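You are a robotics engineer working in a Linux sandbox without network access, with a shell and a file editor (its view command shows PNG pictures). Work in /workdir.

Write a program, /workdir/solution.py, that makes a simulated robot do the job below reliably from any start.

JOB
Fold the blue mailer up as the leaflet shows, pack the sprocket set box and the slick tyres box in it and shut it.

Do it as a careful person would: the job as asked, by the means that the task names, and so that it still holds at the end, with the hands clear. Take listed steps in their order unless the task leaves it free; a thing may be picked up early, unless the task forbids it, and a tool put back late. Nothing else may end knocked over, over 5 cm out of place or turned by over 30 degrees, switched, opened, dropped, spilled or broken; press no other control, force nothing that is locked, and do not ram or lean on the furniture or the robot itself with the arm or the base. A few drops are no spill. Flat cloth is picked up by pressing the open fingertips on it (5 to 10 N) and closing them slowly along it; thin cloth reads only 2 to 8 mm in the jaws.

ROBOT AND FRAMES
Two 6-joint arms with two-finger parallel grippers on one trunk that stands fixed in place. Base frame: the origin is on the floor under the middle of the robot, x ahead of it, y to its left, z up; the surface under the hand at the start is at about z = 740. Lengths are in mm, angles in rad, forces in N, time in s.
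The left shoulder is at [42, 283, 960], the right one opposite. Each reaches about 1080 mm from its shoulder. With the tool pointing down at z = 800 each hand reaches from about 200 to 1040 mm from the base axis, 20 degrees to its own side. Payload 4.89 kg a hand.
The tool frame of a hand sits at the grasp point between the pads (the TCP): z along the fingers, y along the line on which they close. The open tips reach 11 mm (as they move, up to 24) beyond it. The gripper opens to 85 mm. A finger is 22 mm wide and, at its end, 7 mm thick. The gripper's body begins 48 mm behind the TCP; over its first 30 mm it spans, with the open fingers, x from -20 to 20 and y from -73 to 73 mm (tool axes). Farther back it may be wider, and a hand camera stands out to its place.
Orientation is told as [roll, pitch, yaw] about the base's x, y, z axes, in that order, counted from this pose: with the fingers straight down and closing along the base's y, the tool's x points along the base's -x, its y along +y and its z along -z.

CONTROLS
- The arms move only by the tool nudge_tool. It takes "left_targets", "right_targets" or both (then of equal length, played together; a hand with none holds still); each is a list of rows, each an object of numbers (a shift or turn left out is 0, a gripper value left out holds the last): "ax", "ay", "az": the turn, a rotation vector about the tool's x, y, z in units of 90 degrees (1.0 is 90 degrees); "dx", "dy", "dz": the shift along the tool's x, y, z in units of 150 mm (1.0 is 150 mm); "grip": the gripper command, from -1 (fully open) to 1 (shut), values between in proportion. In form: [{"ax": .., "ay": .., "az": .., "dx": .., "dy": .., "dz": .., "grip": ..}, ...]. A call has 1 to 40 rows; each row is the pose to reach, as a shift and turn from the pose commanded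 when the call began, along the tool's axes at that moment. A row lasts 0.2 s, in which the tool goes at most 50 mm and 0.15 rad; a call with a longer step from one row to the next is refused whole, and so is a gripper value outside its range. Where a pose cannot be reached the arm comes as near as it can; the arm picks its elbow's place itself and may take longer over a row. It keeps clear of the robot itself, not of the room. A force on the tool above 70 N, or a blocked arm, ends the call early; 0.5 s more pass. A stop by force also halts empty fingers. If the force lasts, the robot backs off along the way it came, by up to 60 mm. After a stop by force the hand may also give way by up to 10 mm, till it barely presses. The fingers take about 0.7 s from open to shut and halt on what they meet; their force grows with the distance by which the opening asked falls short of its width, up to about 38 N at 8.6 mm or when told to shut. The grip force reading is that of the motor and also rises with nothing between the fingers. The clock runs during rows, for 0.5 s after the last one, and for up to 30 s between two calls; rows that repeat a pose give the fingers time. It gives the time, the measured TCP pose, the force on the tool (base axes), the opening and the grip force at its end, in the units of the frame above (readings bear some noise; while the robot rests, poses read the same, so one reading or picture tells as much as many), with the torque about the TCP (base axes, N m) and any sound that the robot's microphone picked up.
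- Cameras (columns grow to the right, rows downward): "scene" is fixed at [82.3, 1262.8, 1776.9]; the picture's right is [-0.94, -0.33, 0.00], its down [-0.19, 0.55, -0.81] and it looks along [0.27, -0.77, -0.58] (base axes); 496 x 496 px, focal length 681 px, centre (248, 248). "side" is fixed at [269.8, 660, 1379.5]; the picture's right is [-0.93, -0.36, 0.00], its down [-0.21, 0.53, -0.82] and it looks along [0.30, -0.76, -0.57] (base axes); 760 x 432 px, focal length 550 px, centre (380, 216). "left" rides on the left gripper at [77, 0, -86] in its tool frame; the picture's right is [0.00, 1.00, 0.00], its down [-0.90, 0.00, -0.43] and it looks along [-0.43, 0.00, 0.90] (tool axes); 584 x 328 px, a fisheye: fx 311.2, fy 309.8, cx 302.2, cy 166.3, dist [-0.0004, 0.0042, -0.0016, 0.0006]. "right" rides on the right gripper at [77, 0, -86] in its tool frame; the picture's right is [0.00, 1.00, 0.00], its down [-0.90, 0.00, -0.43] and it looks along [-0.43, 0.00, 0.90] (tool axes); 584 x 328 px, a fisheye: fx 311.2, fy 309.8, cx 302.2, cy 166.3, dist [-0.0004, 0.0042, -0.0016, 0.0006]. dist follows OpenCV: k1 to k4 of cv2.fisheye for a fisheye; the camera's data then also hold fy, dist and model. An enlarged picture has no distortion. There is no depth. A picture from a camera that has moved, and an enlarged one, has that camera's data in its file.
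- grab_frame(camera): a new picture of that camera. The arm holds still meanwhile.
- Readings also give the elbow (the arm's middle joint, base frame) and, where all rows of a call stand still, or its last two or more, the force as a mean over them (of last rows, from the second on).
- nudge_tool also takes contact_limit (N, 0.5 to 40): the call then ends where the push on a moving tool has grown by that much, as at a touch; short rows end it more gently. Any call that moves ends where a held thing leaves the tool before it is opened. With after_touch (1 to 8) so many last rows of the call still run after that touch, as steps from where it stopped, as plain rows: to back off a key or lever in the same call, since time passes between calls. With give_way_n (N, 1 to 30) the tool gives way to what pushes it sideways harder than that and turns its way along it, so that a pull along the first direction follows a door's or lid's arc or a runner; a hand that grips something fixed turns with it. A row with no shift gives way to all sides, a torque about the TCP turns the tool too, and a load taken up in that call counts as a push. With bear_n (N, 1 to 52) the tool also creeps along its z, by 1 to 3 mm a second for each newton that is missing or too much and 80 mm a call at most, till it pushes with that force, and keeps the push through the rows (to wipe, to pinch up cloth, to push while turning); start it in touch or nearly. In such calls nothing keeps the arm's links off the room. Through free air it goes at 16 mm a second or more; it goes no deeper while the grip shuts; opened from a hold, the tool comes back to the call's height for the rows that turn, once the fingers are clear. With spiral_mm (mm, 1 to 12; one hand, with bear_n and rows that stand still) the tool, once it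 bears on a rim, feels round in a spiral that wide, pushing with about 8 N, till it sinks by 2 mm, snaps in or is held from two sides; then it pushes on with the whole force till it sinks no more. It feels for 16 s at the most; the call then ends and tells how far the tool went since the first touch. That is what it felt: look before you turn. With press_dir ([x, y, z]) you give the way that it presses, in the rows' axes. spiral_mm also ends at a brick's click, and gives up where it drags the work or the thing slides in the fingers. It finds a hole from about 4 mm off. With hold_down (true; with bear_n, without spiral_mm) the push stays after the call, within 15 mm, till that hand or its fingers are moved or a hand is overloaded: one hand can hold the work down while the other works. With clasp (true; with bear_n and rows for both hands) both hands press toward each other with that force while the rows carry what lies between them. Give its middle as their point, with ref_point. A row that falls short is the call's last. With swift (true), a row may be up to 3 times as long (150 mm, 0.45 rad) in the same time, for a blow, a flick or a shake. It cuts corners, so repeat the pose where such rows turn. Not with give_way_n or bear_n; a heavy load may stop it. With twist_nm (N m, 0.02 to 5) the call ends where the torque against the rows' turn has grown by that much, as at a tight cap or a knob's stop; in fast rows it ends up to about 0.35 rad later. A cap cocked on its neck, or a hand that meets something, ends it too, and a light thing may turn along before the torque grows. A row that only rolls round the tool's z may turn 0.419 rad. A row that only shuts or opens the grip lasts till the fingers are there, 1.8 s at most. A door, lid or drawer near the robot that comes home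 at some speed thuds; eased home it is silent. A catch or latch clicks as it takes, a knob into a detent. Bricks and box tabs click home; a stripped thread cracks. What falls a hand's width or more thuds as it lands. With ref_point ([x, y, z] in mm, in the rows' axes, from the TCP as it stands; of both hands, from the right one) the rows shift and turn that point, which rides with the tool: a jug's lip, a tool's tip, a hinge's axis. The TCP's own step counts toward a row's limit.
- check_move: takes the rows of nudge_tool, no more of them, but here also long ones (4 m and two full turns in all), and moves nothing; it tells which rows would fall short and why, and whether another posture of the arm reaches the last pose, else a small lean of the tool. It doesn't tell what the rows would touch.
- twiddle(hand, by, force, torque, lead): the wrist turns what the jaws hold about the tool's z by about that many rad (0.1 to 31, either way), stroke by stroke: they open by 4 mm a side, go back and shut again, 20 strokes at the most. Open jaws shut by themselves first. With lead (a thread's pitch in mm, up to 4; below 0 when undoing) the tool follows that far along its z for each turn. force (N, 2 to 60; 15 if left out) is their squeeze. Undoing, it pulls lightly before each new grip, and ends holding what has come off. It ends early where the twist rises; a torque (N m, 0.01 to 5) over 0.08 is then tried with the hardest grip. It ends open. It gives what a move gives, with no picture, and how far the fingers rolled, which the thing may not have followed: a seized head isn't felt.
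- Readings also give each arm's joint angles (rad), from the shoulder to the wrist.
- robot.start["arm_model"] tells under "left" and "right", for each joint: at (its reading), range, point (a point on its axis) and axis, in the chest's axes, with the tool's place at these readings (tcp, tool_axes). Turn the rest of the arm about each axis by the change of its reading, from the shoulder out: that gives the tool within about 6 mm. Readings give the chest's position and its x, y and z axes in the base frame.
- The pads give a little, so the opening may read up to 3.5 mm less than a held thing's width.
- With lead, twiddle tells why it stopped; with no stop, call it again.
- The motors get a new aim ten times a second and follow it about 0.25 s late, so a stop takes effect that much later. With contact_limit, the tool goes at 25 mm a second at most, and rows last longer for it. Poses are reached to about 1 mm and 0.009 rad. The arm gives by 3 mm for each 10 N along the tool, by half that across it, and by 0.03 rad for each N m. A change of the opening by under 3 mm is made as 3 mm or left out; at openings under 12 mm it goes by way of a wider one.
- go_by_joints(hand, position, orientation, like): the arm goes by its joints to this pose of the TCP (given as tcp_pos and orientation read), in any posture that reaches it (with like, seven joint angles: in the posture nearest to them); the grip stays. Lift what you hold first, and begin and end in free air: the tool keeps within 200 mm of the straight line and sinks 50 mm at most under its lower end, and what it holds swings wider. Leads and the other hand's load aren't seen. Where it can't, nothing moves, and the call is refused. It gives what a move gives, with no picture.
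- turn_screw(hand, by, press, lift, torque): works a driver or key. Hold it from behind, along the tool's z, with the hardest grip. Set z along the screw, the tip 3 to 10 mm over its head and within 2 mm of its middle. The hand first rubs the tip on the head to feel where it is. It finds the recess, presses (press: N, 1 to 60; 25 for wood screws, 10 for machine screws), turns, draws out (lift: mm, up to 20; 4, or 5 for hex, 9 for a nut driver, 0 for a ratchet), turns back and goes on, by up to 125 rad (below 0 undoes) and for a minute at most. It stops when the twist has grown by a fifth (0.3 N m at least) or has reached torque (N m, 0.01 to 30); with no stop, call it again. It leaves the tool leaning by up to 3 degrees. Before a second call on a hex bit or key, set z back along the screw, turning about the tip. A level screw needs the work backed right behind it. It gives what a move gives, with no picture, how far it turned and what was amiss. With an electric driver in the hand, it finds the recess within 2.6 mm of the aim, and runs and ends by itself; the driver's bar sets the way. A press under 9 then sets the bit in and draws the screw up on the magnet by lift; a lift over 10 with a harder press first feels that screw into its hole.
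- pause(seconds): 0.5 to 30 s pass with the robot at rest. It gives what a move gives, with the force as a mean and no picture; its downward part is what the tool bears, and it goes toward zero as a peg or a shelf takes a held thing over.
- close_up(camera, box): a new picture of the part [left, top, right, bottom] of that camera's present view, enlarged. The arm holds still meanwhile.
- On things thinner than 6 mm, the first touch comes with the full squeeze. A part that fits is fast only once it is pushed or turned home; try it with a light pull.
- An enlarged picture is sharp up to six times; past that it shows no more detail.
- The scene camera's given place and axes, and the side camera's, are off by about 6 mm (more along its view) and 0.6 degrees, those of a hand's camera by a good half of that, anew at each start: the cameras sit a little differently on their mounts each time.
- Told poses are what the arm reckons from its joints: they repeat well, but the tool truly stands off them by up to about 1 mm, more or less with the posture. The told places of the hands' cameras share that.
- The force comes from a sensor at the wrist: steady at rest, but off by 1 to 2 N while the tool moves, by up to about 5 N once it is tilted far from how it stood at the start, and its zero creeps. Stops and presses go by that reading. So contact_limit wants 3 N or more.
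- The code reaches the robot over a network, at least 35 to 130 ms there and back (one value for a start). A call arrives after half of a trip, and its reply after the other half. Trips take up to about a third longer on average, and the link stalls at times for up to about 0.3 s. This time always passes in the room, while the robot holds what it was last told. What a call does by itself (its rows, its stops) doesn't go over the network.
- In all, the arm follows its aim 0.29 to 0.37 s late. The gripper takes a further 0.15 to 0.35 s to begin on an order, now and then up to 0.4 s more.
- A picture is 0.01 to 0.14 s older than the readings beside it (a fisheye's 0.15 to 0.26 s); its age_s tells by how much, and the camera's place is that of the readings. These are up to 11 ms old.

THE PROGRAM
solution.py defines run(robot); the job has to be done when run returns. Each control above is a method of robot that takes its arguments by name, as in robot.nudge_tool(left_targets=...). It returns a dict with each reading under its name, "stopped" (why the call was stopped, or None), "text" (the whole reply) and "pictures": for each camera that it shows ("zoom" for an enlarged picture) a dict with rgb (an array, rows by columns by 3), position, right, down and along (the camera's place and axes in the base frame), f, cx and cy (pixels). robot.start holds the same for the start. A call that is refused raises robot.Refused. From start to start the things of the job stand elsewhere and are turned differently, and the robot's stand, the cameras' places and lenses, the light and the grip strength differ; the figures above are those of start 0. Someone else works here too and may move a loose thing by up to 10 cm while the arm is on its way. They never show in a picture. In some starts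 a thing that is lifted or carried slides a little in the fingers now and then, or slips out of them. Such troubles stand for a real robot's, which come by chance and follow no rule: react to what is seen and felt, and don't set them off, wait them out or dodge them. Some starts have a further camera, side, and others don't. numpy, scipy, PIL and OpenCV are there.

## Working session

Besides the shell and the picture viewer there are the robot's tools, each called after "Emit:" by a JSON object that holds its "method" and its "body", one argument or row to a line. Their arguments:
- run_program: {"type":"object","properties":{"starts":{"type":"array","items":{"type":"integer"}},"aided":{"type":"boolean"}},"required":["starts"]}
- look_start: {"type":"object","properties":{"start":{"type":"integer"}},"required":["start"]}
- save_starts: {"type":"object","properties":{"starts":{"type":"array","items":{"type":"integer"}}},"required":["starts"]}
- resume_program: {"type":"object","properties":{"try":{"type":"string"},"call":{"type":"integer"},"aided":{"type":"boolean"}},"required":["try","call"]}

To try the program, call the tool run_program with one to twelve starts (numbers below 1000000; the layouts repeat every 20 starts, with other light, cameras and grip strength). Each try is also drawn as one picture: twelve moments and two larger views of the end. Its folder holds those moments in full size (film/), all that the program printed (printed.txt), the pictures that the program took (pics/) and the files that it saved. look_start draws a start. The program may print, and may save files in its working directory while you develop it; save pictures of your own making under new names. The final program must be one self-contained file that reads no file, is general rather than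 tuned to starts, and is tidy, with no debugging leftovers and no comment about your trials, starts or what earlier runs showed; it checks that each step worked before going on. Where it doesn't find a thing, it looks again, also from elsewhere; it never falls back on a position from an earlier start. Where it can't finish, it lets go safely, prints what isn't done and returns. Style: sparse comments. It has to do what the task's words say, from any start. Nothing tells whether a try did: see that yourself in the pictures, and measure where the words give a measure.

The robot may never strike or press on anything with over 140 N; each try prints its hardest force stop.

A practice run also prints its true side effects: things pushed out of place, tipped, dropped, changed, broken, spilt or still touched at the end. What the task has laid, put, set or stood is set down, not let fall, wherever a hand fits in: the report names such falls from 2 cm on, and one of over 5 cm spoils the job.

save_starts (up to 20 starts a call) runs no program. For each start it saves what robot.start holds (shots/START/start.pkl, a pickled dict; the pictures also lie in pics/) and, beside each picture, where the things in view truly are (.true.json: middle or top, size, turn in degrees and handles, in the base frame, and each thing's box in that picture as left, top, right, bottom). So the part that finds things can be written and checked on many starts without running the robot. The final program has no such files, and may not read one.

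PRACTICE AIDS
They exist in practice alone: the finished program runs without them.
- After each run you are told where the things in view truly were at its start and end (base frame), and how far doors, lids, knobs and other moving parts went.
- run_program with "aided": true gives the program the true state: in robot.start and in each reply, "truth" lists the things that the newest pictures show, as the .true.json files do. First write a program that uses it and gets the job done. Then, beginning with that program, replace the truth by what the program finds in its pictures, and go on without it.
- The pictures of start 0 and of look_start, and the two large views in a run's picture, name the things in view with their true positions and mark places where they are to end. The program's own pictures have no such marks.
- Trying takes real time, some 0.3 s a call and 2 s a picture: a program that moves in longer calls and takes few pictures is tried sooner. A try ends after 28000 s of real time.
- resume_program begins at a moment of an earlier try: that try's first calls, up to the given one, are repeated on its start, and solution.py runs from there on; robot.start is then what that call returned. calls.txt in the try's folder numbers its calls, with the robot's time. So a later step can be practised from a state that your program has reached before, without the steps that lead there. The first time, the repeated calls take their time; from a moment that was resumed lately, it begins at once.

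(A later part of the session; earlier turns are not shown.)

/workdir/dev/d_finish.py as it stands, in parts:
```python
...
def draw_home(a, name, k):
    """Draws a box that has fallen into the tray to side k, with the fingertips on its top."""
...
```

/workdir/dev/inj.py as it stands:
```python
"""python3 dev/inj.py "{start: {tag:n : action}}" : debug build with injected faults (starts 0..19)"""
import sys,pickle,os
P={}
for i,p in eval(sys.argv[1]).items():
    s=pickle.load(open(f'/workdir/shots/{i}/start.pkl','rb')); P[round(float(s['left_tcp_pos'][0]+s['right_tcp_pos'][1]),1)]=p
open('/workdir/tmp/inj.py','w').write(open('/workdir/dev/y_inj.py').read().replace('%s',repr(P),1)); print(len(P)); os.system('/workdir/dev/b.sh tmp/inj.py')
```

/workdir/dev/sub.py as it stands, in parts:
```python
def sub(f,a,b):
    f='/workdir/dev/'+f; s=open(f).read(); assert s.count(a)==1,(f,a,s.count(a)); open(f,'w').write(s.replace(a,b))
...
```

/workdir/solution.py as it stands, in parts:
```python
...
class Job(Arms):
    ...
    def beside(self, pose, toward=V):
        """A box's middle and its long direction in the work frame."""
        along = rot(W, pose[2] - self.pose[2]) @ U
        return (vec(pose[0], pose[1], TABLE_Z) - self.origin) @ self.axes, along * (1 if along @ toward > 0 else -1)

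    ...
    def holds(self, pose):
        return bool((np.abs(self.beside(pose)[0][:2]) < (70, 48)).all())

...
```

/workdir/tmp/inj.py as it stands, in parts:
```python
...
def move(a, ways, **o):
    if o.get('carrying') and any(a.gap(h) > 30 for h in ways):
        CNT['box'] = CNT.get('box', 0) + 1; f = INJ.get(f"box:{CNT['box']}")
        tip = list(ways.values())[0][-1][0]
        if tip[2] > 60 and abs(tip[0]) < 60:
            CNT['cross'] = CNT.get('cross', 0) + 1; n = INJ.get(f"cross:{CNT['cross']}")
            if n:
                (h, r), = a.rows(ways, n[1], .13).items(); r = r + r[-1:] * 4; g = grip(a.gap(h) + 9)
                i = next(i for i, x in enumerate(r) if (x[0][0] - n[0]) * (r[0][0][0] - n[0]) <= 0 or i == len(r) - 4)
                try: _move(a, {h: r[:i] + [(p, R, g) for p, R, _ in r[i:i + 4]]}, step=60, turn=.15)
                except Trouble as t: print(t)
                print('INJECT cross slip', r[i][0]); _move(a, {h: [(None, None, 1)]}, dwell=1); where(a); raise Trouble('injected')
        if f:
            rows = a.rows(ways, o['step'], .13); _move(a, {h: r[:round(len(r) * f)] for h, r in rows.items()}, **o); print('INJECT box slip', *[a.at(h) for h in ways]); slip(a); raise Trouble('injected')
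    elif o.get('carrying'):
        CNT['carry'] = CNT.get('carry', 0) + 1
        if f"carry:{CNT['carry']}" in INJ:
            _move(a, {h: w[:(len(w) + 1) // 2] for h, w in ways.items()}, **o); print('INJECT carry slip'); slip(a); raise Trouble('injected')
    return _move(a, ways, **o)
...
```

```bash
cd /workdir && cat dev/a_bot.py && cat dev/d_finish.py
```

```text
import re
import numpy as np
import cv2
from scipy.spatial import cKDTree
from scipy.spatial.transform import Rotation

U, V, W = np.eye(3)
HANDS = ('left', 'right')
TABLE_Z = 740.0
TIP = 24.0          # shut fingertips beyond the TCP
BOXES = {'sprocket set box': ('yellow', (78, 50, 18)), 'slick tyres box': ('white', (84, 46, 18))}


class Trouble(Exception):
    pass


def vec(*a):
    return np.array(a, float)


def unit(v):
    return np.asarray(v, float) / np.linalg.norm(v)


def rot(axis, deg):
    return Rotation.from_rotvec(unit(axis) * np.radians(deg)).as_matrix()


def cs(deg):
    return np.cos(np.radians(deg)), np.sin(np.radians(deg))


def hand(s):
    """The hand on side s of the mailer: 1 is the right, -1 the left."""
    return HANDS[int(s > 0)]


def grip(gap):
    return 1 - gap / 42.5


def short(gap):
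    """How much the fingertips draw back at this opening."""
    return TIP + 33.1 - np.sqrt(57.5 ** 2 - (gap / 2 - 5.65) ** 2)


def aim(az, tilt, cam=-V):
    """Tool axes of a hand that leans by tilt toward azimuth az, its camera toward cam."""
    (ca, sa), (ct, st) = cs(az), cs(tilt)
    z = -vec(ca * st, sa * st, ct)
    x = unit(cam - z * (z @ cam))
    return np.c_[x, np.cross(z, x), z]


def corner(R, n, gap=0):
    """From the fingertip corner that meets a face with normal n to the tip point."""
    side = np.clip(n @ R / .15, -1, 1)
    return R @ vec(11 * side[0], (7.3 + gap / 2) * side[1], short(gap))


class Arms:
    """Moves the fingertips in a work frame that lies on the table."""

    def __init__(self, robot):
        self.robot, self.read = robot, robot.start
        self.cmd = {h: self.measured(h) for h in HANDS}
        self.grip = {h: float(np.clip(grip(self.read[h + '_finger_gap']), -1, 1)) for h in HANDS}
        self.pressing, self.clicks = set(), 0
        self.set_frame((0, 0, 0))

    def set_frame(self, pose):
        self.pose = np.array(pose, float)
        self.origin, self.axes = vec(pose[0], pose[1], TABLE_Z), rot(W, pose[2])

    def measured(self, h):
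        R = Rotation.from_euler('xyz', self.read[h + '_orientation']).as_matrix() @ np.diag([-1., 1., -1.])
        return np.array(self.read[h + '_tcp_pos'], float), R

    def local(self, p, R):
        return (p + R[:, 2] * TIP - self.origin) @ self.axes, self.axes.T @ R

    def at(self, h):
        return self.local(*self.measured(h))[0]

    def aimed(self, h):
        return self.local(*self.cmd[h])

    def gap(self, h):
        return self.read[h + '_finger_gap']

    def call(self, name, **args):
        try:
            reply = getattr(self.robot, name)(**args)
        except self.robot.Refused as refusal:
            raise Trouble(str(refusal))
        if 'left_tcp_pos' in reply:
            self.read = reply
        self.clicks += 'click' in reply['text']
        return reply

    def pause(self, seconds):
        self.call('pause', seconds=seconds)

    def rows(self, ways, step, turn):
        """Way points (tip, axes, grip; None keeps the last) cut into rows."""
        now = {h: self.aimed(h) + (self.grip[h],) for h in ways}
        rows = {h: [] for h in ways}
        for k in range(max(map(len, ways.values()))):
            legs, n = {}, 1
            for h, way in ways.items():
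                point = way[min(k, len(way) - 1)]
                to = [old if new is None else new for old, new in zip(now[h], tuple(point) + (None, None))]
                spin = Rotation.from_matrix(now[h][1].T @ to[1]).as_rotvec()
                n = max(n, np.linalg.norm(to[0] - now[h][0]) / step, np.linalg.norm(spin) / turn)
                legs[h] = to, spin
            n = int(np.ceil(n - 1e-6))
            for h, (to, spin) in legs.items():
                p, R, g = now[h]
                for f in np.arange(1, n + 1) / n:
                    rows[h].append((p + (to[0] - p) * f, R @ Rotation.from_rotvec(spin * f).as_matrix(), g + (to[2] - g) * f))
                now[h] = to
        return rows

    def move(self, ways, step=40, turn=.13, dwell=0, carrying=False, **options):
        """Plays the ways of one or both hands; True if it ended at a touch that was asked for."""
        rows = {h: r + r[-1:] * round(dwell / .2) for h, r in self.rows(ways, step, turn).items()}
        while any(rows.values()):
            args, ends = {}, {}
            for h in rows:
                p0, R0 = self.cmd[h]
                args[h + '_targets'] = []
                for tip, R, g in rows[h][:40]:
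                    R = self.axes @ R
                    p = self.origin + self.axes @ tip - R[:, 2] * TIP
                    shift, spin = (p - p0) @ R0 / 150, Rotation.from_matrix(R0.T @ R).as_rotvec() / (np.pi / 2)
                    args[h + '_targets'].append(dict(zip(('dx', 'dy', 'dz', 'ax', 'ay', 'az', 'grip'),
                                                         map(float, (*shift, *spin, np.clip(g, -1, 1))))))
                    ends[h] = p, R
            reply = self.call('nudge_tool', **args, **options)
            stop, fell_short = reply['stopped'], 'out of reach' in reply['text']
            row = re.search(r'stopped in row (\d+)', reply['text'])
            done = int(row.group(1)) if stop and row else 40
            idle = {h: [self.aimed(h)] for h in HANDS if h not in rows and h not in self.pressing}
            for h in rows:
                self.grip[h] = rows[h][:done][-1][2]
                self.cmd[h] = ends[h]
                self.pressing.discard(h)
                if 'bear_n' in options:
                    self.cmd[h] = self.measured(h)[0] - .3 * np.array(reply[h + '_ft_force']), ends[h][1]
            if stop or fell_short:
                self.cmd.update({h: self.measured(h) for h in HANDS if h not in self.pressing})
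            if fell_short:
                raise Trouble('a pose is out of reach')
            if stop and 'held thing' in stop and not carrying:
                rest = {h: r[done - 1:] for h, r in rows.items()}
                rows = self.rows(rest if options else {**idle, **rest}, max(step, 45), .14)
                continue
            if stop and 'as much as was asked' in stop:
                return True
            if stop:
                raise Trouble(stop)
            rows = {h: r[40:] for h, r in rows.items()}
        return False

    def go(self, h, *way, **options):
        return self.move({h: way}, **options)

    def touch_down(self, h, p, R, gap=0, top=0., above=9):
        """Lowers the fingertips onto a level surface at about z = top; gives the error of that height."""
        o = corner(R, W, gap)
        tip = vec(p[0], p[1], top + o[2]) + R[:, 2] * short(gap) * vec(1, 1, 0)
        self.go(h, (tip + W * above, R, grip(gap)))
        if not self.go(h, (tip - W * 7,), step=4, contact_limit=4):
            raise Trouble('felt nothing under the fingers')
        rep(self, f'touch{self.at(h)[2] - tip[2]:.1f}')
        return self.at(h)[2] - tip[2]

    def press(self, h, p, R, gap=0, newton=36, top=3., above=9):
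        self.touch_down(h, p, R, gap, top, above)
        self.go(h, (None,), dwell=.6, bear_n=newton, hold_down=True, press_dir=list(-W @ R))
        self.pressing.add(h)

    def lift_off(self, h, height=35):
        self.cmd[h] = self.measured(h)[0] - .3 * np.array(self.read[h + '_ft_force']), self.cmd[h][1]
        self.go(h, (self.aimed(h)[0] + W * height,), step=18)

    def let_go(self):
        """Sets down and lets go of what the hands hold, and draws them back and up."""
        for h in sorted(HANDS, key=lambda h: h in self.pressing):
            try:
                tip, R = self.local(*self.measured(h))
                if self.gap(h) > 1.5 and self.grip[h] > grip(self.gap(h) - 1.5):
                    self.go(h, (tip, R), (vec(tip[0], tip[1], -5),), step=5, contact_limit=4)
                    tip = self.at(h)
                    self.go(h, (tip + W,), (None, None, grip(min(85, self.gap(h) + 18))), dwell=.6)
                if tip[2] < 240:
                    back = tip - R[:, 2] * 85
                    self.go(h, (back, R), (vec(back[0], back[1], max(back[2], 240)),), step=20)
            except Trouble as trouble:
                print(f'The {h} hand could not draw back: {trouble}')


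def fold_wing(a, s):
    """One finger takes the wing round while the other comes to lie behind the lid."""
    h, R = hand(s), astride(s, 56)

    def at(angle, gap=48):
        c, t = cs(angle)
        v = 54.5 - 36 * t + 1.5 * c + 7.3 * np.clip((95 - angle) / 20, 0, 1)
        return vec(s * (78 + 36 * c + 1.5 * t), v + gap / 2, 97) + R[:, 2] * short(gap), R, grip(gap)
    start = at(-20)
    a.go(h, (start[0] + vec(s * 70, 0, 45), R, start[2]), start)
    a.go(h, *map(at, (0, 25, 50, 75, 95, 120)), step=12)
    a.go(h, at(140, 30), at(152, 21), at(162, 14), step=5, dwell=4.4); rep(a, 'wing', *HANDS)
    a.go(h, at(140, 48), dwell=.4, step=8)
    a.go(h, at(115), at(90), at(65), (at(65)[0] + vec(s * 60, 0, 45),), step=20)


def bend_flap(a, s):
    h, R = hand(s), astride(s, 50)

    def at(angle):
        return on_panel(vec(s * 18, 55, 164), V, 90 + angle, 43, R)
    a.go(h, (vec(s * 150, 100, 200), R, 1), at(-35))
    a.go(h, *map(at, (-10, 15, 40, 65, 90, 110)), step=12, dwell=3.6); rep(a, 'flap', *HANDS)
    a.go(h, *map(at, (90, 65, 40)), (vec(s * 130, 20, 220),), step=25)


def wing_and_flap(a, s):
    take_lid(a, -s, 88.8)
    if a.angles[hand(s) + ' wing'] < 80:
        fold_wing(a, s)
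    if a.angles['tuck flap'] < 45:
        bend_flap(a, s)
    leave_lid(a, -s)


def hold_side(a, s):
    h, R = hand(s), astride(s, 28)
    a.go(h, (vec(s * 105, -5, 100), R, grip(44)))
    a.confirm(hand(-s))
    a.press(h, (s * 89, -5), R, 44, 22, 57, 13); rep(a, 'side', h)


def last_wing(a, s):
    hold_side(a, -s)
    fold_wing(a, s)
    a.lift_off(hand(-s), 40)


def shut(a, s):
    """The jaws stand astride lid and flap, and hold the flap in till it is behind the front wall."""
    h, R, hinge, now = hand(s), astride(s, 30), vec(s * 12, 52, 64), a.angles['lid']

    def jaws(front, gap):
        return front + vec(0, gap / 2, 2.5) + R[:, 2] * short(gap), R, grip(gap)

    def on(angle, radius):
        return rot(U, angle) @ vec(0, 1.5, radius)

    def wedge(lid, flap, radius, least=0):
        lid = max(lid, min(now - 6, 46))
        front = hinge + rot(U, lid) @ W * 99.5 + on(lid + flap, radius)
        c, t = cs(lid)
        return jaws(front, max(least, hinge[1] - ((front - hinge)[2] * t - 1.5) / c - front[1]))

    def behind(lid):
        return jaws(hinge + on(lid, 48) - V * 72, 72)
    hold_side(a, -s)
    start = wedge(0, 40, 30, 44) if now < 65 else behind(55)
    a.go(h, (start[0] + vec(s * 100, 0, 30), R, start[2]), start)
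    if now < 65:
        a.go(h, wedge(0, 70, 30, 44), wedge(2, 90, 30, 44), wedge(6, 108, 30, 40), wedge(15, 112, 30), wedge(28, 116, 30),
             wedge(40, 121, 30), wedge(50, 122, 29), step=8); rep(a, 'l50', *HANDS)
        a.go(h, wedge(58, 116, 26), wedge(67, 108, 22), step=4); rep(a, 'l66', h)
    a.go(h, behind(68), dwell=.4, step=6)
    a.go(h, behind(78), behind(91), step=3); rep(a, 'l90', *HANDS)
    a.go(h, (None,), dwell=3, bear_n=11, press_dir=list(-W @ R)); rep(a, 'home', *HANDS)
    a.lift_off(h, 60)
    a.lift_off(hand(-s), 40)


def pick(a, name):
    """Grips a box across its width, after a look from close by; gives the side of the hand."""
    width = BOXES[name][1][1]
    s = 1 if a.beside(a.boxes[name])[0][0] > 0 else -1
    h, along = hand(s), V

    def grasp(height):
        nonlocal along
        centre, along = a.beside(a.boxes[name], along)
        R = aim(np.degrees(np.arctan2(-along[1], -along[0])), 5, -along)
        return centre - along * 11 + W * (height + 6 - short(width)), R, grip(width + 26)
    a.go(h, grasp(135))
    for _ in range(4):
        known = a.boxes[name]
        a.go(h, grasp(55), dwell=.4)
        score, pose = fit_box(a.views(a.pictures(h), known), name, known, 120); rep(a, f'box{score:.2f}', h)
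        if score < .6:
            raise Trouble(f'the {name} is not where it was seen')
        a.boxes[name] = pose; boxerr(a, name)
        if np.abs(pose - known).max() < 8:
            break
    a.go(h, grasp(24), step=20)
    if a.go(h, grasp(0), step=5, contact_limit=8):
        raise Trouble(f'the fingers met something beside the {name}')
    a.go(h, (None, None, grip(width - 9)), dwell=1); rep(a, 'grip', h)
    a.expect_gap(h, width, name)
    return s


def lower(a, h, tip):
    """Lowers the held box till it touches; gives how far above the tip's place that is."""
    a.go(h, (tip - W * 5,), step=5, contact_limit=4, carrying=True); rep(a, 'set', h)
    return a.at(h)[2] - tip[2]


def release(a, h, width):
    a.go(h, (None, None, grip(width + 9)), dwell=.6)
    a.go(h, (a.aimed(h)[0] + W * 95,), step=20)


def move_aside(a, name):
    s = pick(a, name)
    tip = a.aimed(hand(s))[0]
    spot = vec(s * max(330, abs(tip[0])), max(110, tip[1]), tip[2])
    a.go(hand(s), (tip + W * 15,), (spot + W * 15,), step=30, carrying=True)
    lower(a, hand(s), spot)
    release(a, hand(s), BOXES[name][1][1])


def pack(a, name, k):
    """Sets a box into side k of the mailer, back against the wall so that the tuck flap has room."""
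    width = BOXES[name][1][1]
    s = pick(a, name)
    h, R, z, tilt = hand(s), aim(270, 5), 6 - short(width), rot(V, -k * 15)
    tip, wait = a.aimed(h)[0], vec(s * 175, -8, z + 15)
    place = vec(k * (59 - width), 3, 3) + tilt @ vec(k * width / 2, -11, z)
    a.go(h, (tip + W * 15,), (wait, R), step=30, carrying=True)
    a.refresh(hand(-s))
    a.go(h, (vec(s * 165, -8, z + 78), R), (place + W * 74, tilt @ R), step=30, carrying=True); rep(a, 'over', h)
    a.expect_gap(h, width, name)
    if lower(a, h, place) < 24:
        tip = a.at(h) + W * 1.5
        a.go(h, (tip,), (tip + V * 8,), step=4, carrying=True); rep(a, 'slid', h)
        a.placed.add(name)
    else:
        a.go(h, (place + W * 85,), (wait + W * 75, R), step=30, carrying=True)
        lower(a, h, wait - W * 15)
    release(a, h, width)


def push_tray(a, s, distance):
    """Pushes the tray away from a box that lies too near its side s to be gripped."""
    h, end = hand(s), 92 - distance
    a.go(h, (vec(s * 135, 0, 130), aim(90 - s * 75, 22), 1), (vec(s * 125, 0, 55),))
    a.go(h, (vec(s * end, 0, 55),), step=10); rep(a, 'pushed', h)
    a.go(h, (vec(s * (end + 25), 0, 58),), (vec(s * (end + 70), 0, 150),), step=25)


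def draw_home(a, name, k):
    """Draws a box that has fallen into the tray to side k, with the fingertips on its top."""
    h, R, home = hand(-k), aim(270, 5), vec(k * 34, 8, 0)
    for _ in range(3):
        a.go(h, (vec(0, 0, 115), R, -1), dwell=.4)
        a.boxes[name] = fit_box(a.views(a.pictures(h), a.pose), name, a.pose, 70, 3)[1]; boxerr(a, name)
        centre = a.beside(a.boxes[name])[0]
        if np.abs(home - centre).max() < 7:
            break
        a.touch_down(h, np.clip(centre, -38, 38), R, top=21, above=45)
        a.go(h, (a.aimed(h)[0] + home - centre,), step=4, bear_n=8, press_dir=list(-W @ R)); rep(a, 'drawn', h)
        a.lift_off(h, 70)
    a.placed.add(name)


def stow(a, name, k):
    u = a.beside(a.boxes[name])[0][0]
    if a.holds(a.boxes[name]):
        draw_home(a, name, k)
    elif abs(u) < 160:
        push_tray(a, int(np.sign(u)), 190 - abs(u))
    else:
        pack(a, name, k)
```

```bash
cd /workdir && cat dev/f_job.py && cat dev/z_dbg.py
```

```text
class Unfinished(Exception):
    pass


def first(fit):
    return fit[0]


def watch_pose(s, turned):
    R = aim(90 - 90 * s, 10, s * U) if turned else aim(90 - s * 62, 31)
    return vec(s * 265, 0, 370) + R @ vec(-77, 0, 86 + TIP), R, -1


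def room(points):
    """How far these points (u, v) keep off the place that the blank and the hands need."""
    u, v = np.abs(points[:, 0]), points[:, 1]
    return min(np.maximum(u - half, np.abs(v - middle) - deep).min()
               for half, middle, deep in ((290, 0, 22), (226, 25, 95), (216, 100, 170)))


class Job(Arms):
    """Keeps track of the mailer and the boxes; the work frame is the mailer's: u to its right, v toward its lid."""

    def __init__(self, robot):
        super().__init__(robot)
        self.mounts = {h: np.zeros(6) for h in HANDS}
        self.state, self.angles = dict.fromkeys(PANELS, 0), dict.fromkeys(PANELS, 0)
        self.boxes, self.shots, self.locked, self.placed, self.side = {}, {}, set(), set(), 1

    def pictures(self, *hands):
        return {h: self.call('grab_frame', camera=h)['pictures'][h] for h in hands}

    def views(self, pictures, middle):
        return [View(picture, self.mounts[h], middle) for h, picture in pictures.items()]

    def watch(self, place, turned=False):
        """Takes both hands up to where their cameras overlook a place, and takes their pictures."""
        pose = self.pose
        self.set_frame((np.clip(place[0], 360, 660), np.clip(place[1], -200, 200), -90))
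        try:
            self.move({hand(s): [watch_pose(s, turned)] for s in (-1, 1)}, step=46, turn=.14, dwell=.4)
        finally:
            self.set_frame(pose)
        self.cmd = {h: (self.measured(h)[0], self.cmd[h][1]) for h in HANDS}
        self.shots = self.pictures(*HANDS)
        return self.shots

    def adopt(self, pose):
        self.set_frame((pose[0], pose[1], (pose[2] + 270) % 360 - 270))

    def locate(self, states):
        """Finds the mailer and gives the number of the state that it is in; a later one must fit clearly better."""
        shifts, place = [(120, 0), (-100, 0), (0, 170), (0, -170)], self.pose
        for _ in range(7):
            views = self.views(self.watch(place), place)
            fits = [fit_mailer(views, place, {**self.state, **state}) for state in states]
            if max(fits, key=first)[1] > .1:
                fits = [max(fit, fit_mailer(views, place, {**self.state, **state}, 280, range(-180, 180, 8)), key=first)
                        for fit, state in zip(fits, states)]
            best = int(np.argmax([fit[0] - 250 * (n > 0) for n, fit in enumerate(fits)]))
            area, wrong, pose, angles = fits[best]; seen(self, fits, best)
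            if area > 15000 and wrong < .3:
                self.adopt(pose)
                self.state.update(states[best])
                self.angles = angles
                if np.linalg.norm((pose - place)[:2]) < 70:
                    return best
                place = self.pose
            elif shifts:
                place = self.pose + vec(*shifts.pop(0), 0)
        raise Unfinished('the mailer is not to be seen')

    def glance(self, hands):
        area, wrong, pose, _ = fit_mailer(self.views(self.pictures(*hands), self.pose), self.pose, self.angles); seen(self, [(area, wrong, pose, _)], 0)
        return pose if area > 6000 and wrong < .25 else self.pose

    def confirm(self, *hands):
        if np.abs(self.glance(hands) - self.pose).max() > 8:
            raise Trouble('the mailer has been moved')

    def refresh(self, h):
        pose = self.glance([h])
        if np.abs(pose - self.pose).max() > 8:
            self.adopt(pose)

    def calibrate(self):
        """Finds the flat blank, and from four views of it how the hand cameras truly sit on their mounts."""
        self.set_frame((520, 0, -90))
        for _ in range(4):
            self.locate([{}])
            pictures = [self.shots, self.watch(self.pose, True)]
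            views = [view for shots in pictures for view in self.views(shots, self.pose)]
            fits = [fit_mailer(pair, self.pose, {}) for pair in (views[:2], views[2:])]
            if np.abs(fits[0][2] - fits[1][2]).max() < 14:
                x = settle(views, lambda x: (x[:3], {}, [x[3:9], x[9:]] * 2), [*self.pose, *[0] * 12],
                           [50, 50, 20, *[3.5, 3.5, 3.5, .35, .35, .35] * 2], (14, 10, 7, 5, 4, 3, 3, 3))
                self.adopt(x[:3])
                self.mounts, self.shots = dict(zip(HANDS, (x[3:9], x[9:]))), pictures[0]; seen(self, [(0, 0, x[:3], {})], 0); rep(self, f'mounts{x[3:]}')
                return
        raise Unfinished('the mailer does not lie still')

    def beside(self, pose, toward=V):
        """A box's middle and its long direction in the work frame."""
        along = rot(W, pose[2] - self.pose[2]) @ U
        return (vec(pose[0], pose[1], TABLE_Z) - self.origin) @ self.axes, along * (1 if along @ toward > 0 else -1)

    def footprint(self, name):
        """Points all over a box, in the base frame."""
        pose, size = self.boxes[name], BOXES[name][1]
        grid = np.mgrid[-.5:.5:7j, -.5:.5:5j].reshape(2, -1).T * size[:2]
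        return np.pad(grid, ((0, 0), (0, 1))) @ rot(W, pose[2]).T + vec(pose[0], pose[1], TABLE_Z)

    def holds(self, pose):
        return bool((np.abs(self.beside(pose)[0][:2]) < (70, 48)).all())

    def sight_box(self, name, tray=False):
        """Looks for a box in the last pictures: on the table and, once that is folded, in the tray."""
        fits = []
        for h, picture in self.shots.items():
            for y in (-260, 260):
                place = vec(self.pose[0] + 40, self.pose[1] + y, 0)
                fits.append(fit_box(self.views({h: picture}, place), name, place, 290))
            if tray:
                fits += [fit_box(self.views({h: picture}, self.pose), name, self.pose, 60, floor) for floor in (3, 21)]
        score, pose = max(fits, key=first); rep(self, f'{name}{[round(f[0], 2) for f in fits]}')
        if score > .64:
            self.boxes[name] = pose; boxerr(self, name)
        return score > .64

    def find_box(self, name, tray=False):
        for shift in ((130, 0), (-100, 0), (0, 180), (0, -180), (240, 0), None):
            if self.sight_box(name, tray):
                break
            if shift is None:
                raise Unfinished(f'the {name} is not to be seen')
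            self.watch(self.pose[:2] + shift)
        if shift != (130, 0):
            self.watch(self.pose)

    def expect_gap(self, h, width, what):
        if not max(1.5, width - 4.5) < self.gap(h) < width + 3.5:
            raise Trouble(f'the {h} hand does not hold the {what} as it should')

    def plan(self):
        """Where the blank is to be folded: square to the robot, in easy reach and clear of the boxes."""
        points = np.vstack([self.footprint(name) for name in BOXES])
        x0 = np.clip(self.pose[0], 420, 650)
        spots = [(x, y) for x in np.arange(max(400, x0 - 70), x0 - 19, 5) for y in range(-130, 131, 5) if abs(y) < 1.3 * (x - 378)]
        return vec(*max(spots, key=lambda p: min(25, room(np.c_[p[1] - points[:, 1], points[:, 0] - p[0]]))
                        - .03 * abs(p[1]) + .03 * p[0]), -90)

    def step(self, what, work, states=({},), done=None, before=None):
        """Repeats the work till done() holds or, without that, till it went smoothly and left the first of the states."""
        for _ in range(5):
            if before:
                before(self)
            rep(self, '== ' + what)
            smooth = True
            try:
                work()
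            except Trouble as trouble:
                print(f'{what}: {trouble}')
                self.let_go()
                smooth = False
            assumed = self.pose
            state = self.locate(states)
            if done() if done else smooth and state == 0 and np.abs(self.pose - assumed).max() < 15:
                self.state.update(states[0])
                return
        raise Unfinished(f'{what} did not work')


def make_room(a):
    for name in BOXES:
        def is_clear():
            a.sight_box(name)
            return room((a.footprint(name) - a.origin) @ a.axes) > -10
        if not is_clear():
            a.step(f'Moving the {name} aside', lambda: move_aside(a, name), done=is_clear)


def fold_tray(a):
    a.calibrate()
    for name in BOXES:
        a.find_box(name)
    a.side = s = -1 if a.pose[2] > -90 else 1
    goal = a.plan(); rep(a, f'goal{goal}')
    front = [{'front wall': angle, 'left front ear': ear, 'right front ear': ear} for angle, ear in ((87, -18), (55, 0), (24, 0), (0, 0))]
    a.step('Folding the front wall', lambda: front_wall(a), front, lambda: a.angles['front wall'] > 75)
    a.step('Turning the blank', lambda: square_up(a, s, goal), done=lambda: (np.abs(a.pose - goal) < (20, 20, 7)).all())
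    back = [{'back wall': angle, 'base': tipped} for angle, tipped in ((76, 0), (48, 0), (28, 28), (0, 0))]
    a.step('Folding the back wall', lambda: back_wall(a, s), back, lambda: a.angles['back wall'] > 60, make_room)
    for k in (s, -s):
        states = [{hand(k) + ' front ear': f, hand(k) + ' back ear': b} for f in (90, -10) for b in (90, 0)]
        a.step(f'Folding the {hand(k)} ears', lambda: ears(a, k), states, before=make_room)
    for k in (-s, s):
        parts = [hand(k) + part for part in (' outer wall', ' wall top', ' inner wall')]
        states = [dict(zip(parts, angles)) for angles in ((90, 92, 88), (52, 45, 50), (45, 0, 0), (0, 0, 0))]
        states[0].update({'front wall': 89, 'back wall': 88})
        a.step(f'Rolling the {hand(k)} side wall', lambda: side_wall(a, k), states,
               lambda: k in a.locked and a.angles[parts[0]] == 90, make_room)


def pack_boxes(a):
    for name, k in zip(BOXES, (1, -1)):
        def is_packed():
            a.find_box(name, True)
            return name in a.placed and a.holds(a.boxes[name])
        a.find_box(name, True)
        a.step(f'Packing the {name}', lambda: stow(a, name, k), done=is_packed)


def close_lid(a):
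    s = a.side
    states = [{hand(-s) + ' wing': wing, 'tuck flap': flap} for wing in (93, 0) for flap in (61, 0)]
    a.step(f'Folding the {hand(-s)} wing and the tuck flap', lambda: wing_and_flap(a, -s), states)
    a.step(f'Folding the {hand(s)} wing', lambda: last_wing(a, s), [{hand(s) + ' wing': wing} for wing in (92, 0)])
    states = [{'lid': lid, 'tuck flap': flap} for lid, flap in ((91, 88), (72, 100), (50, 62), (20, 62), (0, 62))]
    a.step('Shutting the lid', lambda: shut(a, s), states, lambda: a.angles['lid'] > 82)


def run(robot):
    a = Job(robot)
    stages = [('folding the mailer', fold_tray), ('packing the boxes', pack_boxes), ('shutting the mailer', close_lid)]
    try:
        while stages:
            stages[0][1](a)
            stages.pop(0)
        print('The mailer is folded, packed and shut.')
    except (Trouble, Unfinished) as reason:
        a.let_go()
        print(f"Stopped: {reason}. Not done: {', '.join(what for what, _ in stages)}.")


import time, builtins, pickle
np.set_printoptions(precision=1, suppress=True, linewidth=200)
LOG = open('log.txt', 'w'); TRUTH = {}; NC = [0]; QUIET = [False]; LAST = {}; RESUME = None; STOP = None
def print(*a):
    if QUIET[0]: return
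    LOG.write(' '.join(' '.join(str(x) for x in a).replace('[ ', '[').replace('[ ', '[').split()) + '\n'); LOG.flush()
def upd(r):
    for t in r.get('truth', []) or []: TRUTH[t['name'].replace('blue mailer ', '')] = t
ab = lambda k: ''.join(w[0] for w in k.split()).upper()
def ang():
    ks = ['front wall', 'back wall', 'lid', 'tuck flap'] + [a + ' ' + b for a in ('left', 'right') for b in ('front ear', 'back ear', 'outer wall', 'wall top', 'inner wall', 'lid wing')]
    o = []
    for k in ks:
        if k in TRUTH and abs(TRUTH[k]['now'] - LAST.get(k, 0)) > 1.4: o.append(f"{ab(k)}{TRUTH[k]['now']:.0f}"); LAST[k] = TRUTH[k]['now']
    return ' '.join(o)
def rep(a, tag, *hs):
    m = TRUTH.get('blue mailer'); t = f"{tag} #{NC[0]} t{a.read['time_s']:.0f}"
    for h in hs: t += f" {h[0].upper()}{a.at(h)} F{(np.array(a.read[h + "_ft_force"]) @ a.axes).round().astype(int)}" + (f" g{a.gap(h):.1f}" if a.gap(h) > 1 else '')
    if m: t += f" M{((np.array(m['centre']) - a.origin) @ a.axes).round().astype(int)} {(m['yaw'] - a.pose[2] + 180) % 360 - 180:.0f} {m['tilt']} " + ang()
    print(t)
def seen(a, fits, best):
    area, share, pose, angles = fits[best]; m = TRUTH.get('blue mailer')
    t = f"  see {best} {area:.0f} {share:.2f} {[round(f[0] - area) for f in fits if f is not fits[best]] or ''} {pose}"
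    if m: t += f" err{vec(*(pose[:2] - m['centre'][:2]), (pose[2] - m['yaw'] + 180) % 360 - 180)}"
    print(t, *[f"{ab(k)}{angles[k]:.0f}" + (f"/{TRUTH[k]['now']:.0f}" if k in TRUTH else '') for k in ('front wall', 'back wall', 'lid', 'tuck flap') if k in angles])
def boxerr(a, name):
    p, m = a.boxes[name], TRUTH.get(name)
    print('  box', p, f"err{vec(*(p[:2] - m['centre'][:2]), (p[2] - m['yaw'] + 90) % 180 - 90)}" if m else '')
class Halt(BaseException): pass
class Proxy:
    def __init__(s, robot):
        s.r, s.old, s.n = robot, [], 0
        if RESUME:
            with open(f'/workdir/runs/{RESUME[0]}/replies.pkl', 'rb') as f: s.old = [pickle.load(f) for _ in range(RESUME[1] + 1)]
        s.start = s.old[0] if s.old else robot.start; s.Refused = robot.Refused
        s.f = open('replies.pkl', 'wb'); pickle.dump(s.start, s.f); upd(s.start)
    def __getattr__(s, name):
        def f(**k):
            if STOP and s.n >= STOP: raise Halt()
            s.n += 1; NC[0] = s.n; QUIET[0] = s.n < len(s.old) - 1
            r = s.old[s.n] if s.n < len(s.old) else getattr(s.r, name)(**k)
            pickle.dump(r, s.f); s.f.flush(); upd(r)
            x = [l for l in r['text'].split('\n') if not l.startswith(('stops so far', 'time_s', 'left_', 'right_', 'chest', 'left joints', 'right joints')) and 'as much as was asked' not in l and l.strip()]
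            if x and name not in ('close_up', 'grab_frame'): print('   !', s.n, str(x)[:90])
            return r
        return f
_run = run
def run(robot):
    try: _run(Proxy(robot))
    except Halt: pass
```

```bash
cd /workdir && python3 - <<'E'
exec(open('dev/sub.py').read())
sub('dev/y_inj.py',"i = next(i for i, x in enumerate(r) if (x[0][0] - n[0]) * (r[0][0][0] - n[0]) <= 0 or i == len(r) - 4)","i = next(i for i, x in enumerate(r) if x[0][0] * np.sign(r[0][0][0]) <= n[0] or i == len(r) - 4)")
sub('dev/d_finish.py',"""    u = a.beside(a.boxes[name])[0][0]
    if a.holds(a.boxes[name]):
        draw_home(a, name, k)
    elif abs(u) < 160:""","""    u, v, _ = a.beside(a.boxes[name])[0]
    if a.holds(a.boxes[name]):
        draw_home(a, name, k)
    elif abs(u) < 160 and abs(v) < 90:""")
E
python3 dev/inj.py "{0:{'cross:1':(150,12)},1:{'cross:1':(125,12)},2:{'cross:1':(100,12)},3:{'cross:1':(75,12)},4:{'cross:1':(40,12)},5:{'cross:2':(150,12)},6:{'cross:2':(125,12)},7:{'cross:2':(100,12)},8:{'cross:2':(75,12)},9:{'cross:2':(40,12)},10:{'cross:1':(-100,12)},11:{'cross:2':(-100,12)}}"; cat dev/brief.sh dev/stat.sh; cat dev/b_see.py | sed -n '/^def fit_box/,$p'
```

```text
built
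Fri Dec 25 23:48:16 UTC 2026
12
#!/bin/bash
# dev/brief.sh [N] : short form of the last N runs' logs
date; for d in $(ls -d /workdir/runs/* | tail -${1:-1}); do echo $d; python3 /workdir/dev/brief.py $d/log.txt; done
#!/bin/bash
# dev/stat.sh TRY : troubles, retries and the end state of each start of a try
date; for d in /workdir/runs/$1*; do echo "${d##*/} steps $(grep -c '^==' $d/log.txt) seats $(grep -c '^seat' $d/log.txt) sq $(grep -c '^squeeze' $d/log.txt) | $(grep -E '^[A-Z][a-z].*:|Not done|folded, packed|^!' $d/log.txt | grep -v -e 'heard: click' -e 'held thing left the tool; the' | sed 's/The mailer is folded, packed and shut./OK/' | cut -c1-130 | tr '\n' '|') $(grep -i -A3 traceback $d/printed.txt | tail -1)"; done
def fit_box(views, name, pose, reach, floor=0):
    """Gives how well the box stands out from what is round it (up to 1), and its pose."""
    colour, size = BOXES[name]

    def shape(view, p):
        inside = view.draw(box_faces(p, size, floor))
        ring = cv2.dilate(inside, np.ones((11, 11))) - inside
        return inside / max(inside.sum(), 1) - ring / max(ring.sum(), 1)
    scores = [np.maximum(cv2.morphologyEx(np.uint8(getattr(v, colour)), cv2.MORPH_CLOSE, np.ones((9, 9))),
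                         .5 * ~(v.wood | v.blue | v.yellow)) for v in views]
    for reach, turns, coarse in ((reach, range(-90, 90, 15), 3), (24, range(-12, 13, 4), 2), (8, (-3, -1.5, 0, 1.5, 3), 1)):
        score, pose = search(views, scores, shape, pose, reach, turns, coarse)
    return score / len(views), poseTraceback (most recent call last):
  File "<stdin>", line 2, in <module>
  File "<string>", line 2, in sub
FileNotFoundError: [Errno 2] No such file or directory: '/workdir/dev/dev/y_inj.py'
```

```bash
cd /workdir && python3 - <<'E'
exec(open('dev/sub.py').read())
sub('y_inj.py',"i = next(i for i, x in enumerate(r) if (x[0][0] - n[0]) * (r[0][0][0] - n[0]) <= 0 or i == len(r) - 4)","i = next(i for i, x in enumerate(r) if x[0][0] * np.sign(r[0][0][0]) <= n[0] or i == len(r) - 4)")
sub('d_finish.py',"""    u = a.beside(a.boxes[name])[0][0]
    if a.holds(a.boxes[name]):
        draw_home(a, name, k)
    elif abs(u) < 160:""","""    u, v, _ = a.beside(a.boxes[name])[0]
    if a.holds(a.boxes[name]):
        draw_home(a, name, k)
    elif abs(u) < 160 and abs(v) < 90:""")
E
python3 dev/inj.py "{0:{'cross:1':(150,12)},1:{'cross:1':(125,12)},2:{'cross:1':(100,12)},3:{'cross:1':(75,12)},4:{'cross:1':(40,12)},5:{'cross:2':(150,12)},6:{'cross:2':(125,12)},7:{'cross:2':(100,12)},8:{'cross:2':(75,12)},9:{'cross:2':(40,12)},10:{'cross:1':(-100,12)},11:{'cross:2':(-100,12)}}"; grep -n "abs(v) < 90\|np.sign(r" solution.py
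```

```text
built
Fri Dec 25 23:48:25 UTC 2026
12
870:    elif abs(u) < 160 and abs(v) < 90:
1200:                i = next(i for i, x in enumerate(r) if x[0][0] * np.sign(r[0][0][0]) <= n[0] or i == len(r) - 4)
```

Emit:
{"method": "run_program", "body": {
  "starts": [0,1,2,3,4,5,6,7,8,9,10,11],
  "aided": true
}}

```text
start 0: the program ran to its end; ended at 579 s after 269 calls; force stops 0; side effects: none; picture: runs/047_start0/film.png
truly, at the start (base frame, mm): blue mailer middle [454.0, -42.0, 741.0], turned -62.0 degrees; sprocket set box middle [603.0, 250.0, 749.0], turned -1.0 degrees; blue mailer inside top [457.0, -40.0, 743.0], turned -62.0 degrees; slick tyres box middle [504.0, -317.0, 749.0], turned -33.0 degrees; blue mailer right inner wall middle [541.0, -204.0, 741.0], turned to -0.0 degrees (shut 90.0, open 0.0); blue mailer right wall top middle [525.0, -174.0, 741.0], turned to -0.0 degrees (shut 90.0, open 0.0); mailer leaflet middle [871.0, 95.0, 873.0], turned -90.0 degrees; blue mailer left lid wing middle [554.0, 120.0, 741.0], turned to 0.0 degrees (shut 90.0, open 0.0); blue mailer tuck flap middle [667.0, 73.0, 741.0], turned to -0.0 degrees (shut 90.0, open 0.0); blue mailer right outer wall middle [508.0, -143.0, 741.0], turned to -0.0 degrees (shut 90.0, open 0.0); blue mailer right front ear middle [430.0, -171.0, 741.0], turned to -0.0 degrees (shut 90.0, open 0.0); blue mailer lid middle [599.0, 36.0, 741.0], turned to -0.0 degrees (shut 90.0, open 0.0); blue mailer right back ear middle [574.0, -94.0, 741.0], turned to 0.0 degrees (shut 90.0, open 0.0); blue mailer left back ear middle [477.0, 87.0, 741.0], turned to 0.0 degrees (shut 90.0, open 0.0); blue mailer back wall middle [527.0, -2.0, 741.0],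 turned to -0.0 degrees (shut 90.0, open 0.0); blue mailer front wall middle [381.0, -81.0, 741.0], turned to 0.0 degrees (shut 90.0, open 0.0)
truly, at the end (base frame, mm): blue mailer middle [418.0, -68.0, 741.0], turned -88.0 degrees; sprocket set box middle [429.0, -104.0, 752.0], turned 3.0 degrees; blue mailer inside top [422.0, -68.0, 743.0], turned -88.0 degrees; slick tyres box middle [424.0, -34.0, 752.0], turned 2.0 degrees; blue mailer right wall top middle [421.0, -148.0, 804.0], turned to 93.5 degrees (shut 90.0, open 0.0); blue mailer left wall top middle [415.0, 12.0, 804.0], turned to 93.1 degrees (shut 90.0, open 0.0); blue mailer left back ear middle [443.0, 13.0, 771.0], turned to 89.5 degrees (shut 90.0, open 0.0); blue mailer right outer wall middle [421.0, -152.0, 773.0], turned to 89.6 degrees (shut 90.0, open 0.0); blue mailer right back ear middle [449.0, -147.0, 771.0], turned to 89.9 degrees (shut 90.0, open 0.0); blue mailer left outer wall middle [415.0, 15.0, 773.0], turned to 89.6 degrees (shut 90.0, open 0.0); blue mailer right lid wing middle [422.0, -139.0, 779.0], turned to 93.2 degrees (shut 90.0, open 0.0); blue mailer left lid wing middle [417.0, 2.0, 779.0], turned to 94.6 degrees (shut 90.0, open 0.0); blue mailer right inner wall middle [421.0, -144.0, 773.0], turned to 85.8 degrees (shut 90.0, open 0.0); blue mailer left inner wall middle [415.0, 8.0, 773.0], turned to 86.3 degrees (shut 90.0, open 0.0); blue mailer right front ear middle [392.0, -149.0, 772.0], turned to 89.7 degrees (shut 90.0, open 0.0); blue mailer left front ear middle [385.0, 11.0, 772.0], turned to 89.4 degrees (shut 90.0, open 0.0)
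truly, parts that move: blue mailer right inner wall turns from 90 (shut) to 0 (open) degrees: -0 at the start, -0 to 110.4 on the way, 85.8 at the end; blue mailer right wall top turns from 90 (shut) to 0 (open) degrees: -0 at the start, -1.3 to 97.9 on the way, 93.5 at the end; blue mailer left lid wing turns from 90 (shut) to 0 (open) degrees: 0 at the start, -0.2 to 162.9 on the way, 94.6 at the end; blue mailer tuck flap turns from 90 (shut) to 0 (open) degrees: -0 at the start, -0 to 122.2 on the way, 88.2 at the end; blue mailer right outer wall turns from 90 (shut) to 0 (open) degrees: -0 at the start, -0 to 90.4 on the way, 89.6 at the end; blue mailer right front ear turns from 90 (shut) to 0 (open) degrees: -0 at the start, -36.3 to 157.5 on the way, 89.7 at the end; blue mailer lid turns from 90 (shut) to 0 (open) degrees: -0 at the start, -5.3 to 91.5 on the way, 91.4 at the end; blue mailer right back ear turns from 90 (shut) to 0 (open) degrees: 0 at the start, -19.2 to 160.8 on the way, 89.9 at the end

start 1: the program ran to its end; ended at 617 s after 291 calls; force stops 0; side effects: none; picture: runs/047_start1/film.png
truly, at the start (base frame, mm): blue mailer middle [550.0, -61.0, 741.0], turned -54.0 degrees; sprocket set box middle [548.0, 304.0, 749.0], turned 30.0 degrees; blue mailer inside top [553.0, -59.0, 743.0], turned -54.0 degrees; slick tyres box middle [570.0, -358.0, 749.0], turned -126.0 degrees; blue mailer right inner wall middle [658.0, -209.0, 741.0], turned to -0.0 degrees (shut 90.0, open 0.0); blue mailer right wall top middle [638.0, -182.0, 741.0], turned to -0.0 degrees (shut 90.0, open 0.0); blue mailer right front ear middle [544.0, -192.0, 741.0], turned to -0.0 degrees (shut 90.0, open 0.0); blue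 mailer right outer wall middle [618.0, -154.0, 741.0], turned to -0.0 degrees (shut 90.0, open 0.0); blue mailer right back ear middle [676.0, -96.0, 741.0], turned to 0.0 degrees (shut 90.0, open 0.0); blue mailer front wall middle [483.0, -110.0, 741.0], turned to 0.0 degrees (shut 90.0, open 0.0); blue mailer right lid wing middle [739.0, -41.0, 741.0], turned to 0.0 degrees (shut 90.0, open 0.0); blue mailer back wall middle [617.0, -12.0, 741.0], turned to -0.0 degrees (shut 90.0, open 0.0); blue mailer left lid wing middle [627.0, 113.0, 741.0], turned to 0.0 degrees (shut 90.0, open 0.0); blue mailer tuck flap middle [745.0, 82.0, 741.0], turned to -0.0 degrees (shut 90.0, open 0.0); blue mailer lid middle [683.0, 36.0, 741.0], turned to -0.0 degrees (shut 90.0, open 0.0); blue mailer left back ear middle [555.0, 70.0, 741.0], turned to 0.0 degrees (shut 90.0, open 0.0)
truly, at the end (base frame, mm): blue mailer middle [511.0, -124.0, 741.0], turned -89.0 degrees; sprocket set box middle [522.0, -158.0, 752.0], turned 1.0 degrees; blue mailer inside top [515.0, -124.0, 743.0], turned -89.0 degrees; slick tyres box middle [517.0, -87.0, 752.0], turned -178.0 degrees; blue mailer right wall top middle [512.0, -204.0, 804.0], turned to 93.9 degrees (shut 90.0, open 0.0); blue mailer left wall top middle [510.0, -43.0, 804.0], turned to 93.1 degrees (shut 90.0, open 0.0); blue mailer left back ear middle [538.0, -43.0, 771.0], turned to 89.5 degrees (shut 90.0, open 0.0); blue mailer right back ear middle [540.0, -203.0, 771.0], turned to 89.9 degrees (shut 90.0, open 0.0); blue mailer right outer wall middle [512.0, -207.0, 773.0], turned to 89.6 degrees (shut 90.0, open 0.0); blue mailer left outer wall middle [510.0, -40.0, 773.0], turned to 89.6 degrees (shut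 90.0, open 0.0); blue mailer right lid wing middle [513.0, -194.0, 779.0], turned to 93.1 degrees (shut 90.0, open 0.0); blue mailer left lid wing middle [511.0, -53.0, 779.0], turned to 92.6 degrees (shut 90.0, open 0.0); blue mailer right inner wall middle [512.0, -200.0, 773.0], turned to 85.4 degrees (shut 90.0, open 0.0); blue mailer left inner wall middle [510.0, -47.0, 773.0], turned to 86.2 degrees (shut 90.0, open 0.0); blue mailer right front ear middle [483.0, -204.0, 772.0], turned to 89.8 degrees (shut 90.0, open 0.0); blue mailer left front ear middle [480.0, -44.0, 772.0], turned to 89.4 degrees (shut 90.0, open 0.0)
truly, parts that move: blue mailer right inner wall turns from 90 (shut) to 0 (open) degrees: -0 at the start, -0 to 108.2 on the way, 85.4 at the end; blue mailer right wall top turns from 90 (shut) to 0 (open) degrees: -0 at the start, -1 to 97.8 on the way, 93.9 at the end; blue mailer right front ear turns from 90 (shut) to 0 (open) degrees: -0 at the start, -47.5 to 159.4 on the way, 89.8 at the end; blue mailer right outer wall turns from 90 (shut) to 0 (open) degrees: -0 at the start, -0 to 90.5 on the way, 89.6 at the end; blue mailer right back ear turns from 90 (shut) to 0 (open) degrees: 0 at the start, -19.9 to 160.9 on the way, 89.9 at the end; blue mailer front wall turns from 90 (shut) to 0 (open) degrees: 0 at the start, 0 to 151.9 on the way, 89.2 at the end; blue mailer right lid wing turns from 90 (shut) to 0 (open) degrees: 0 at the start, -0.1 to 160.5 on the way, 93.1 at the end; blue mailer back wall turns from 90 (shut) to 0 (open) degrees: -0 at the start, -0 to 145.2 on the way, 89.4 at the end

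start 2: the program ran to its end; ended at 620 s after 282 calls; force stops 0; side effects: none; picture: runs/047_start2/film.png
truly, at the start (base frame, mm): blue mailer middle [433.0, -8.0, 741.0], turned -147.0 degrees; sprocket set box middle [470.0, 252.0, 749.0], turned 11.0 degrees; blue mailer inside top [435.0, -11.0, 743.0], turned -147.0 degrees; slick tyres box middle [507.0, -419.0, 749.0], turned 58.0 degrees; blue mailer tuck flap middle [563.0, -212.0, 741.0], turned to -0.0 degrees (shut 90.0, open 0.0); blue mailer right lid wing middle [441.0, -198.0, 741.0], turned to 0.0 degrees (shut 90.0, open 0.0); blue mailer left inner wall middle [588.0, 91.0, 741.0], turned to -0.0 degrees (shut 90.0, open 0.0); blue mailer lid middle [521.0, -147.0, 741.0], turned to -0.0 degrees (shut 90.0, open 0.0); blue mailer left wall top middle [559.0, 73.0, 741.0], turned to -0.0 degrees (shut 90.0, open 0.0); blue mailer left front ear middle [475.0, 116.0, 741.0], turned to -0.0 degrees (shut 90.0, open 0.0); blue mailer left outer wall middle [530.0, 54.0, 741.0], turned to -0.0 degrees (shut 90.0, open 0.0); blue mailer left lid wing middle [601.0, -95.0, 741.0], turned to 0.0 degrees (shut 90.0, open 0.0); blue mailer right back ear middle [390.0, -132.0, 741.0], turned to 0.0 degrees (shut 90.0, open 0.0); blue mailer back wall middle [478.0, -78.0, 741.0], turned to -0.0 degrees (shut 90.0, open 0.0); mailer leaflet middle [864.0, 0.0, 873.0], turned -108.0 degrees; blue mailer left back ear middle [563.0, -21.0, 741.0], turned to 0.0 degrees (shut 90.0, open 0.0)
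truly, at the end (base frame, mm): blue mailer middle [415.0, -76.0, 741.0], turned -91.0 degrees; sprocket set box middle [424.0, -112.0, 752.0], turned -1.0 degrees; blue mailer inside top [419.0, -76.0, 743.0], turned -91.0 degrees; slick tyres box middle [423.0, -41.0, 752.0], turned -1.0 degrees; blue mailer right wall top middle [413.0, -156.0, 804.0], turned to 94.1 degrees (shut 90.0, open 0.0); blue mailer left wall top middle [417.0, 4.0, 804.0], turned to 92.8 degrees (shut 90.0, open 0.0); blue mailer right back ear middle [441.0, -157.0, 771.0], turned to 89.5 degrees (shut 90.0, open 0.0); blue mailer right outer wall middle [413.0, -160.0, 773.0], turned to 89.6 degrees (shut 90.0, open 0.0); blue mailer left back ear middle [445.0, 3.0, 771.0], turned to 89.7 degrees (shut 90.0, open 0.0); blue mailer left outer wall middle [417.0, 7.0, 773.0], turned to 89.6 degrees (shut 90.0, open 0.0); blue mailer right lid wing middle [415.0, -146.0, 779.0], turned to 94.4 degrees (shut 90.0, open 0.0); blue mailer left lid wing middle [418.0, -5.0, 779.0], turned to 92.6 degrees (shut 90.0, open 0.0); blue mailer right inner wall middle [413.0, -153.0, 773.0], turned to 85.3 degrees (shut 90.0, open 0.0); blue mailer left inner wall middle [417.0, 0.0, 774.0], turned to 86.6 degrees (shut 90.0, open 0.0); blue mailer left front ear middle [388.0, 5.0, 772.0], turned to 89.7 degrees (shut 90.0, open 0.0); blue mailer right front ear middle [384.0, -156.0, 772.0], turned to 89.4 degrees (shut 90.0, open 0.0)
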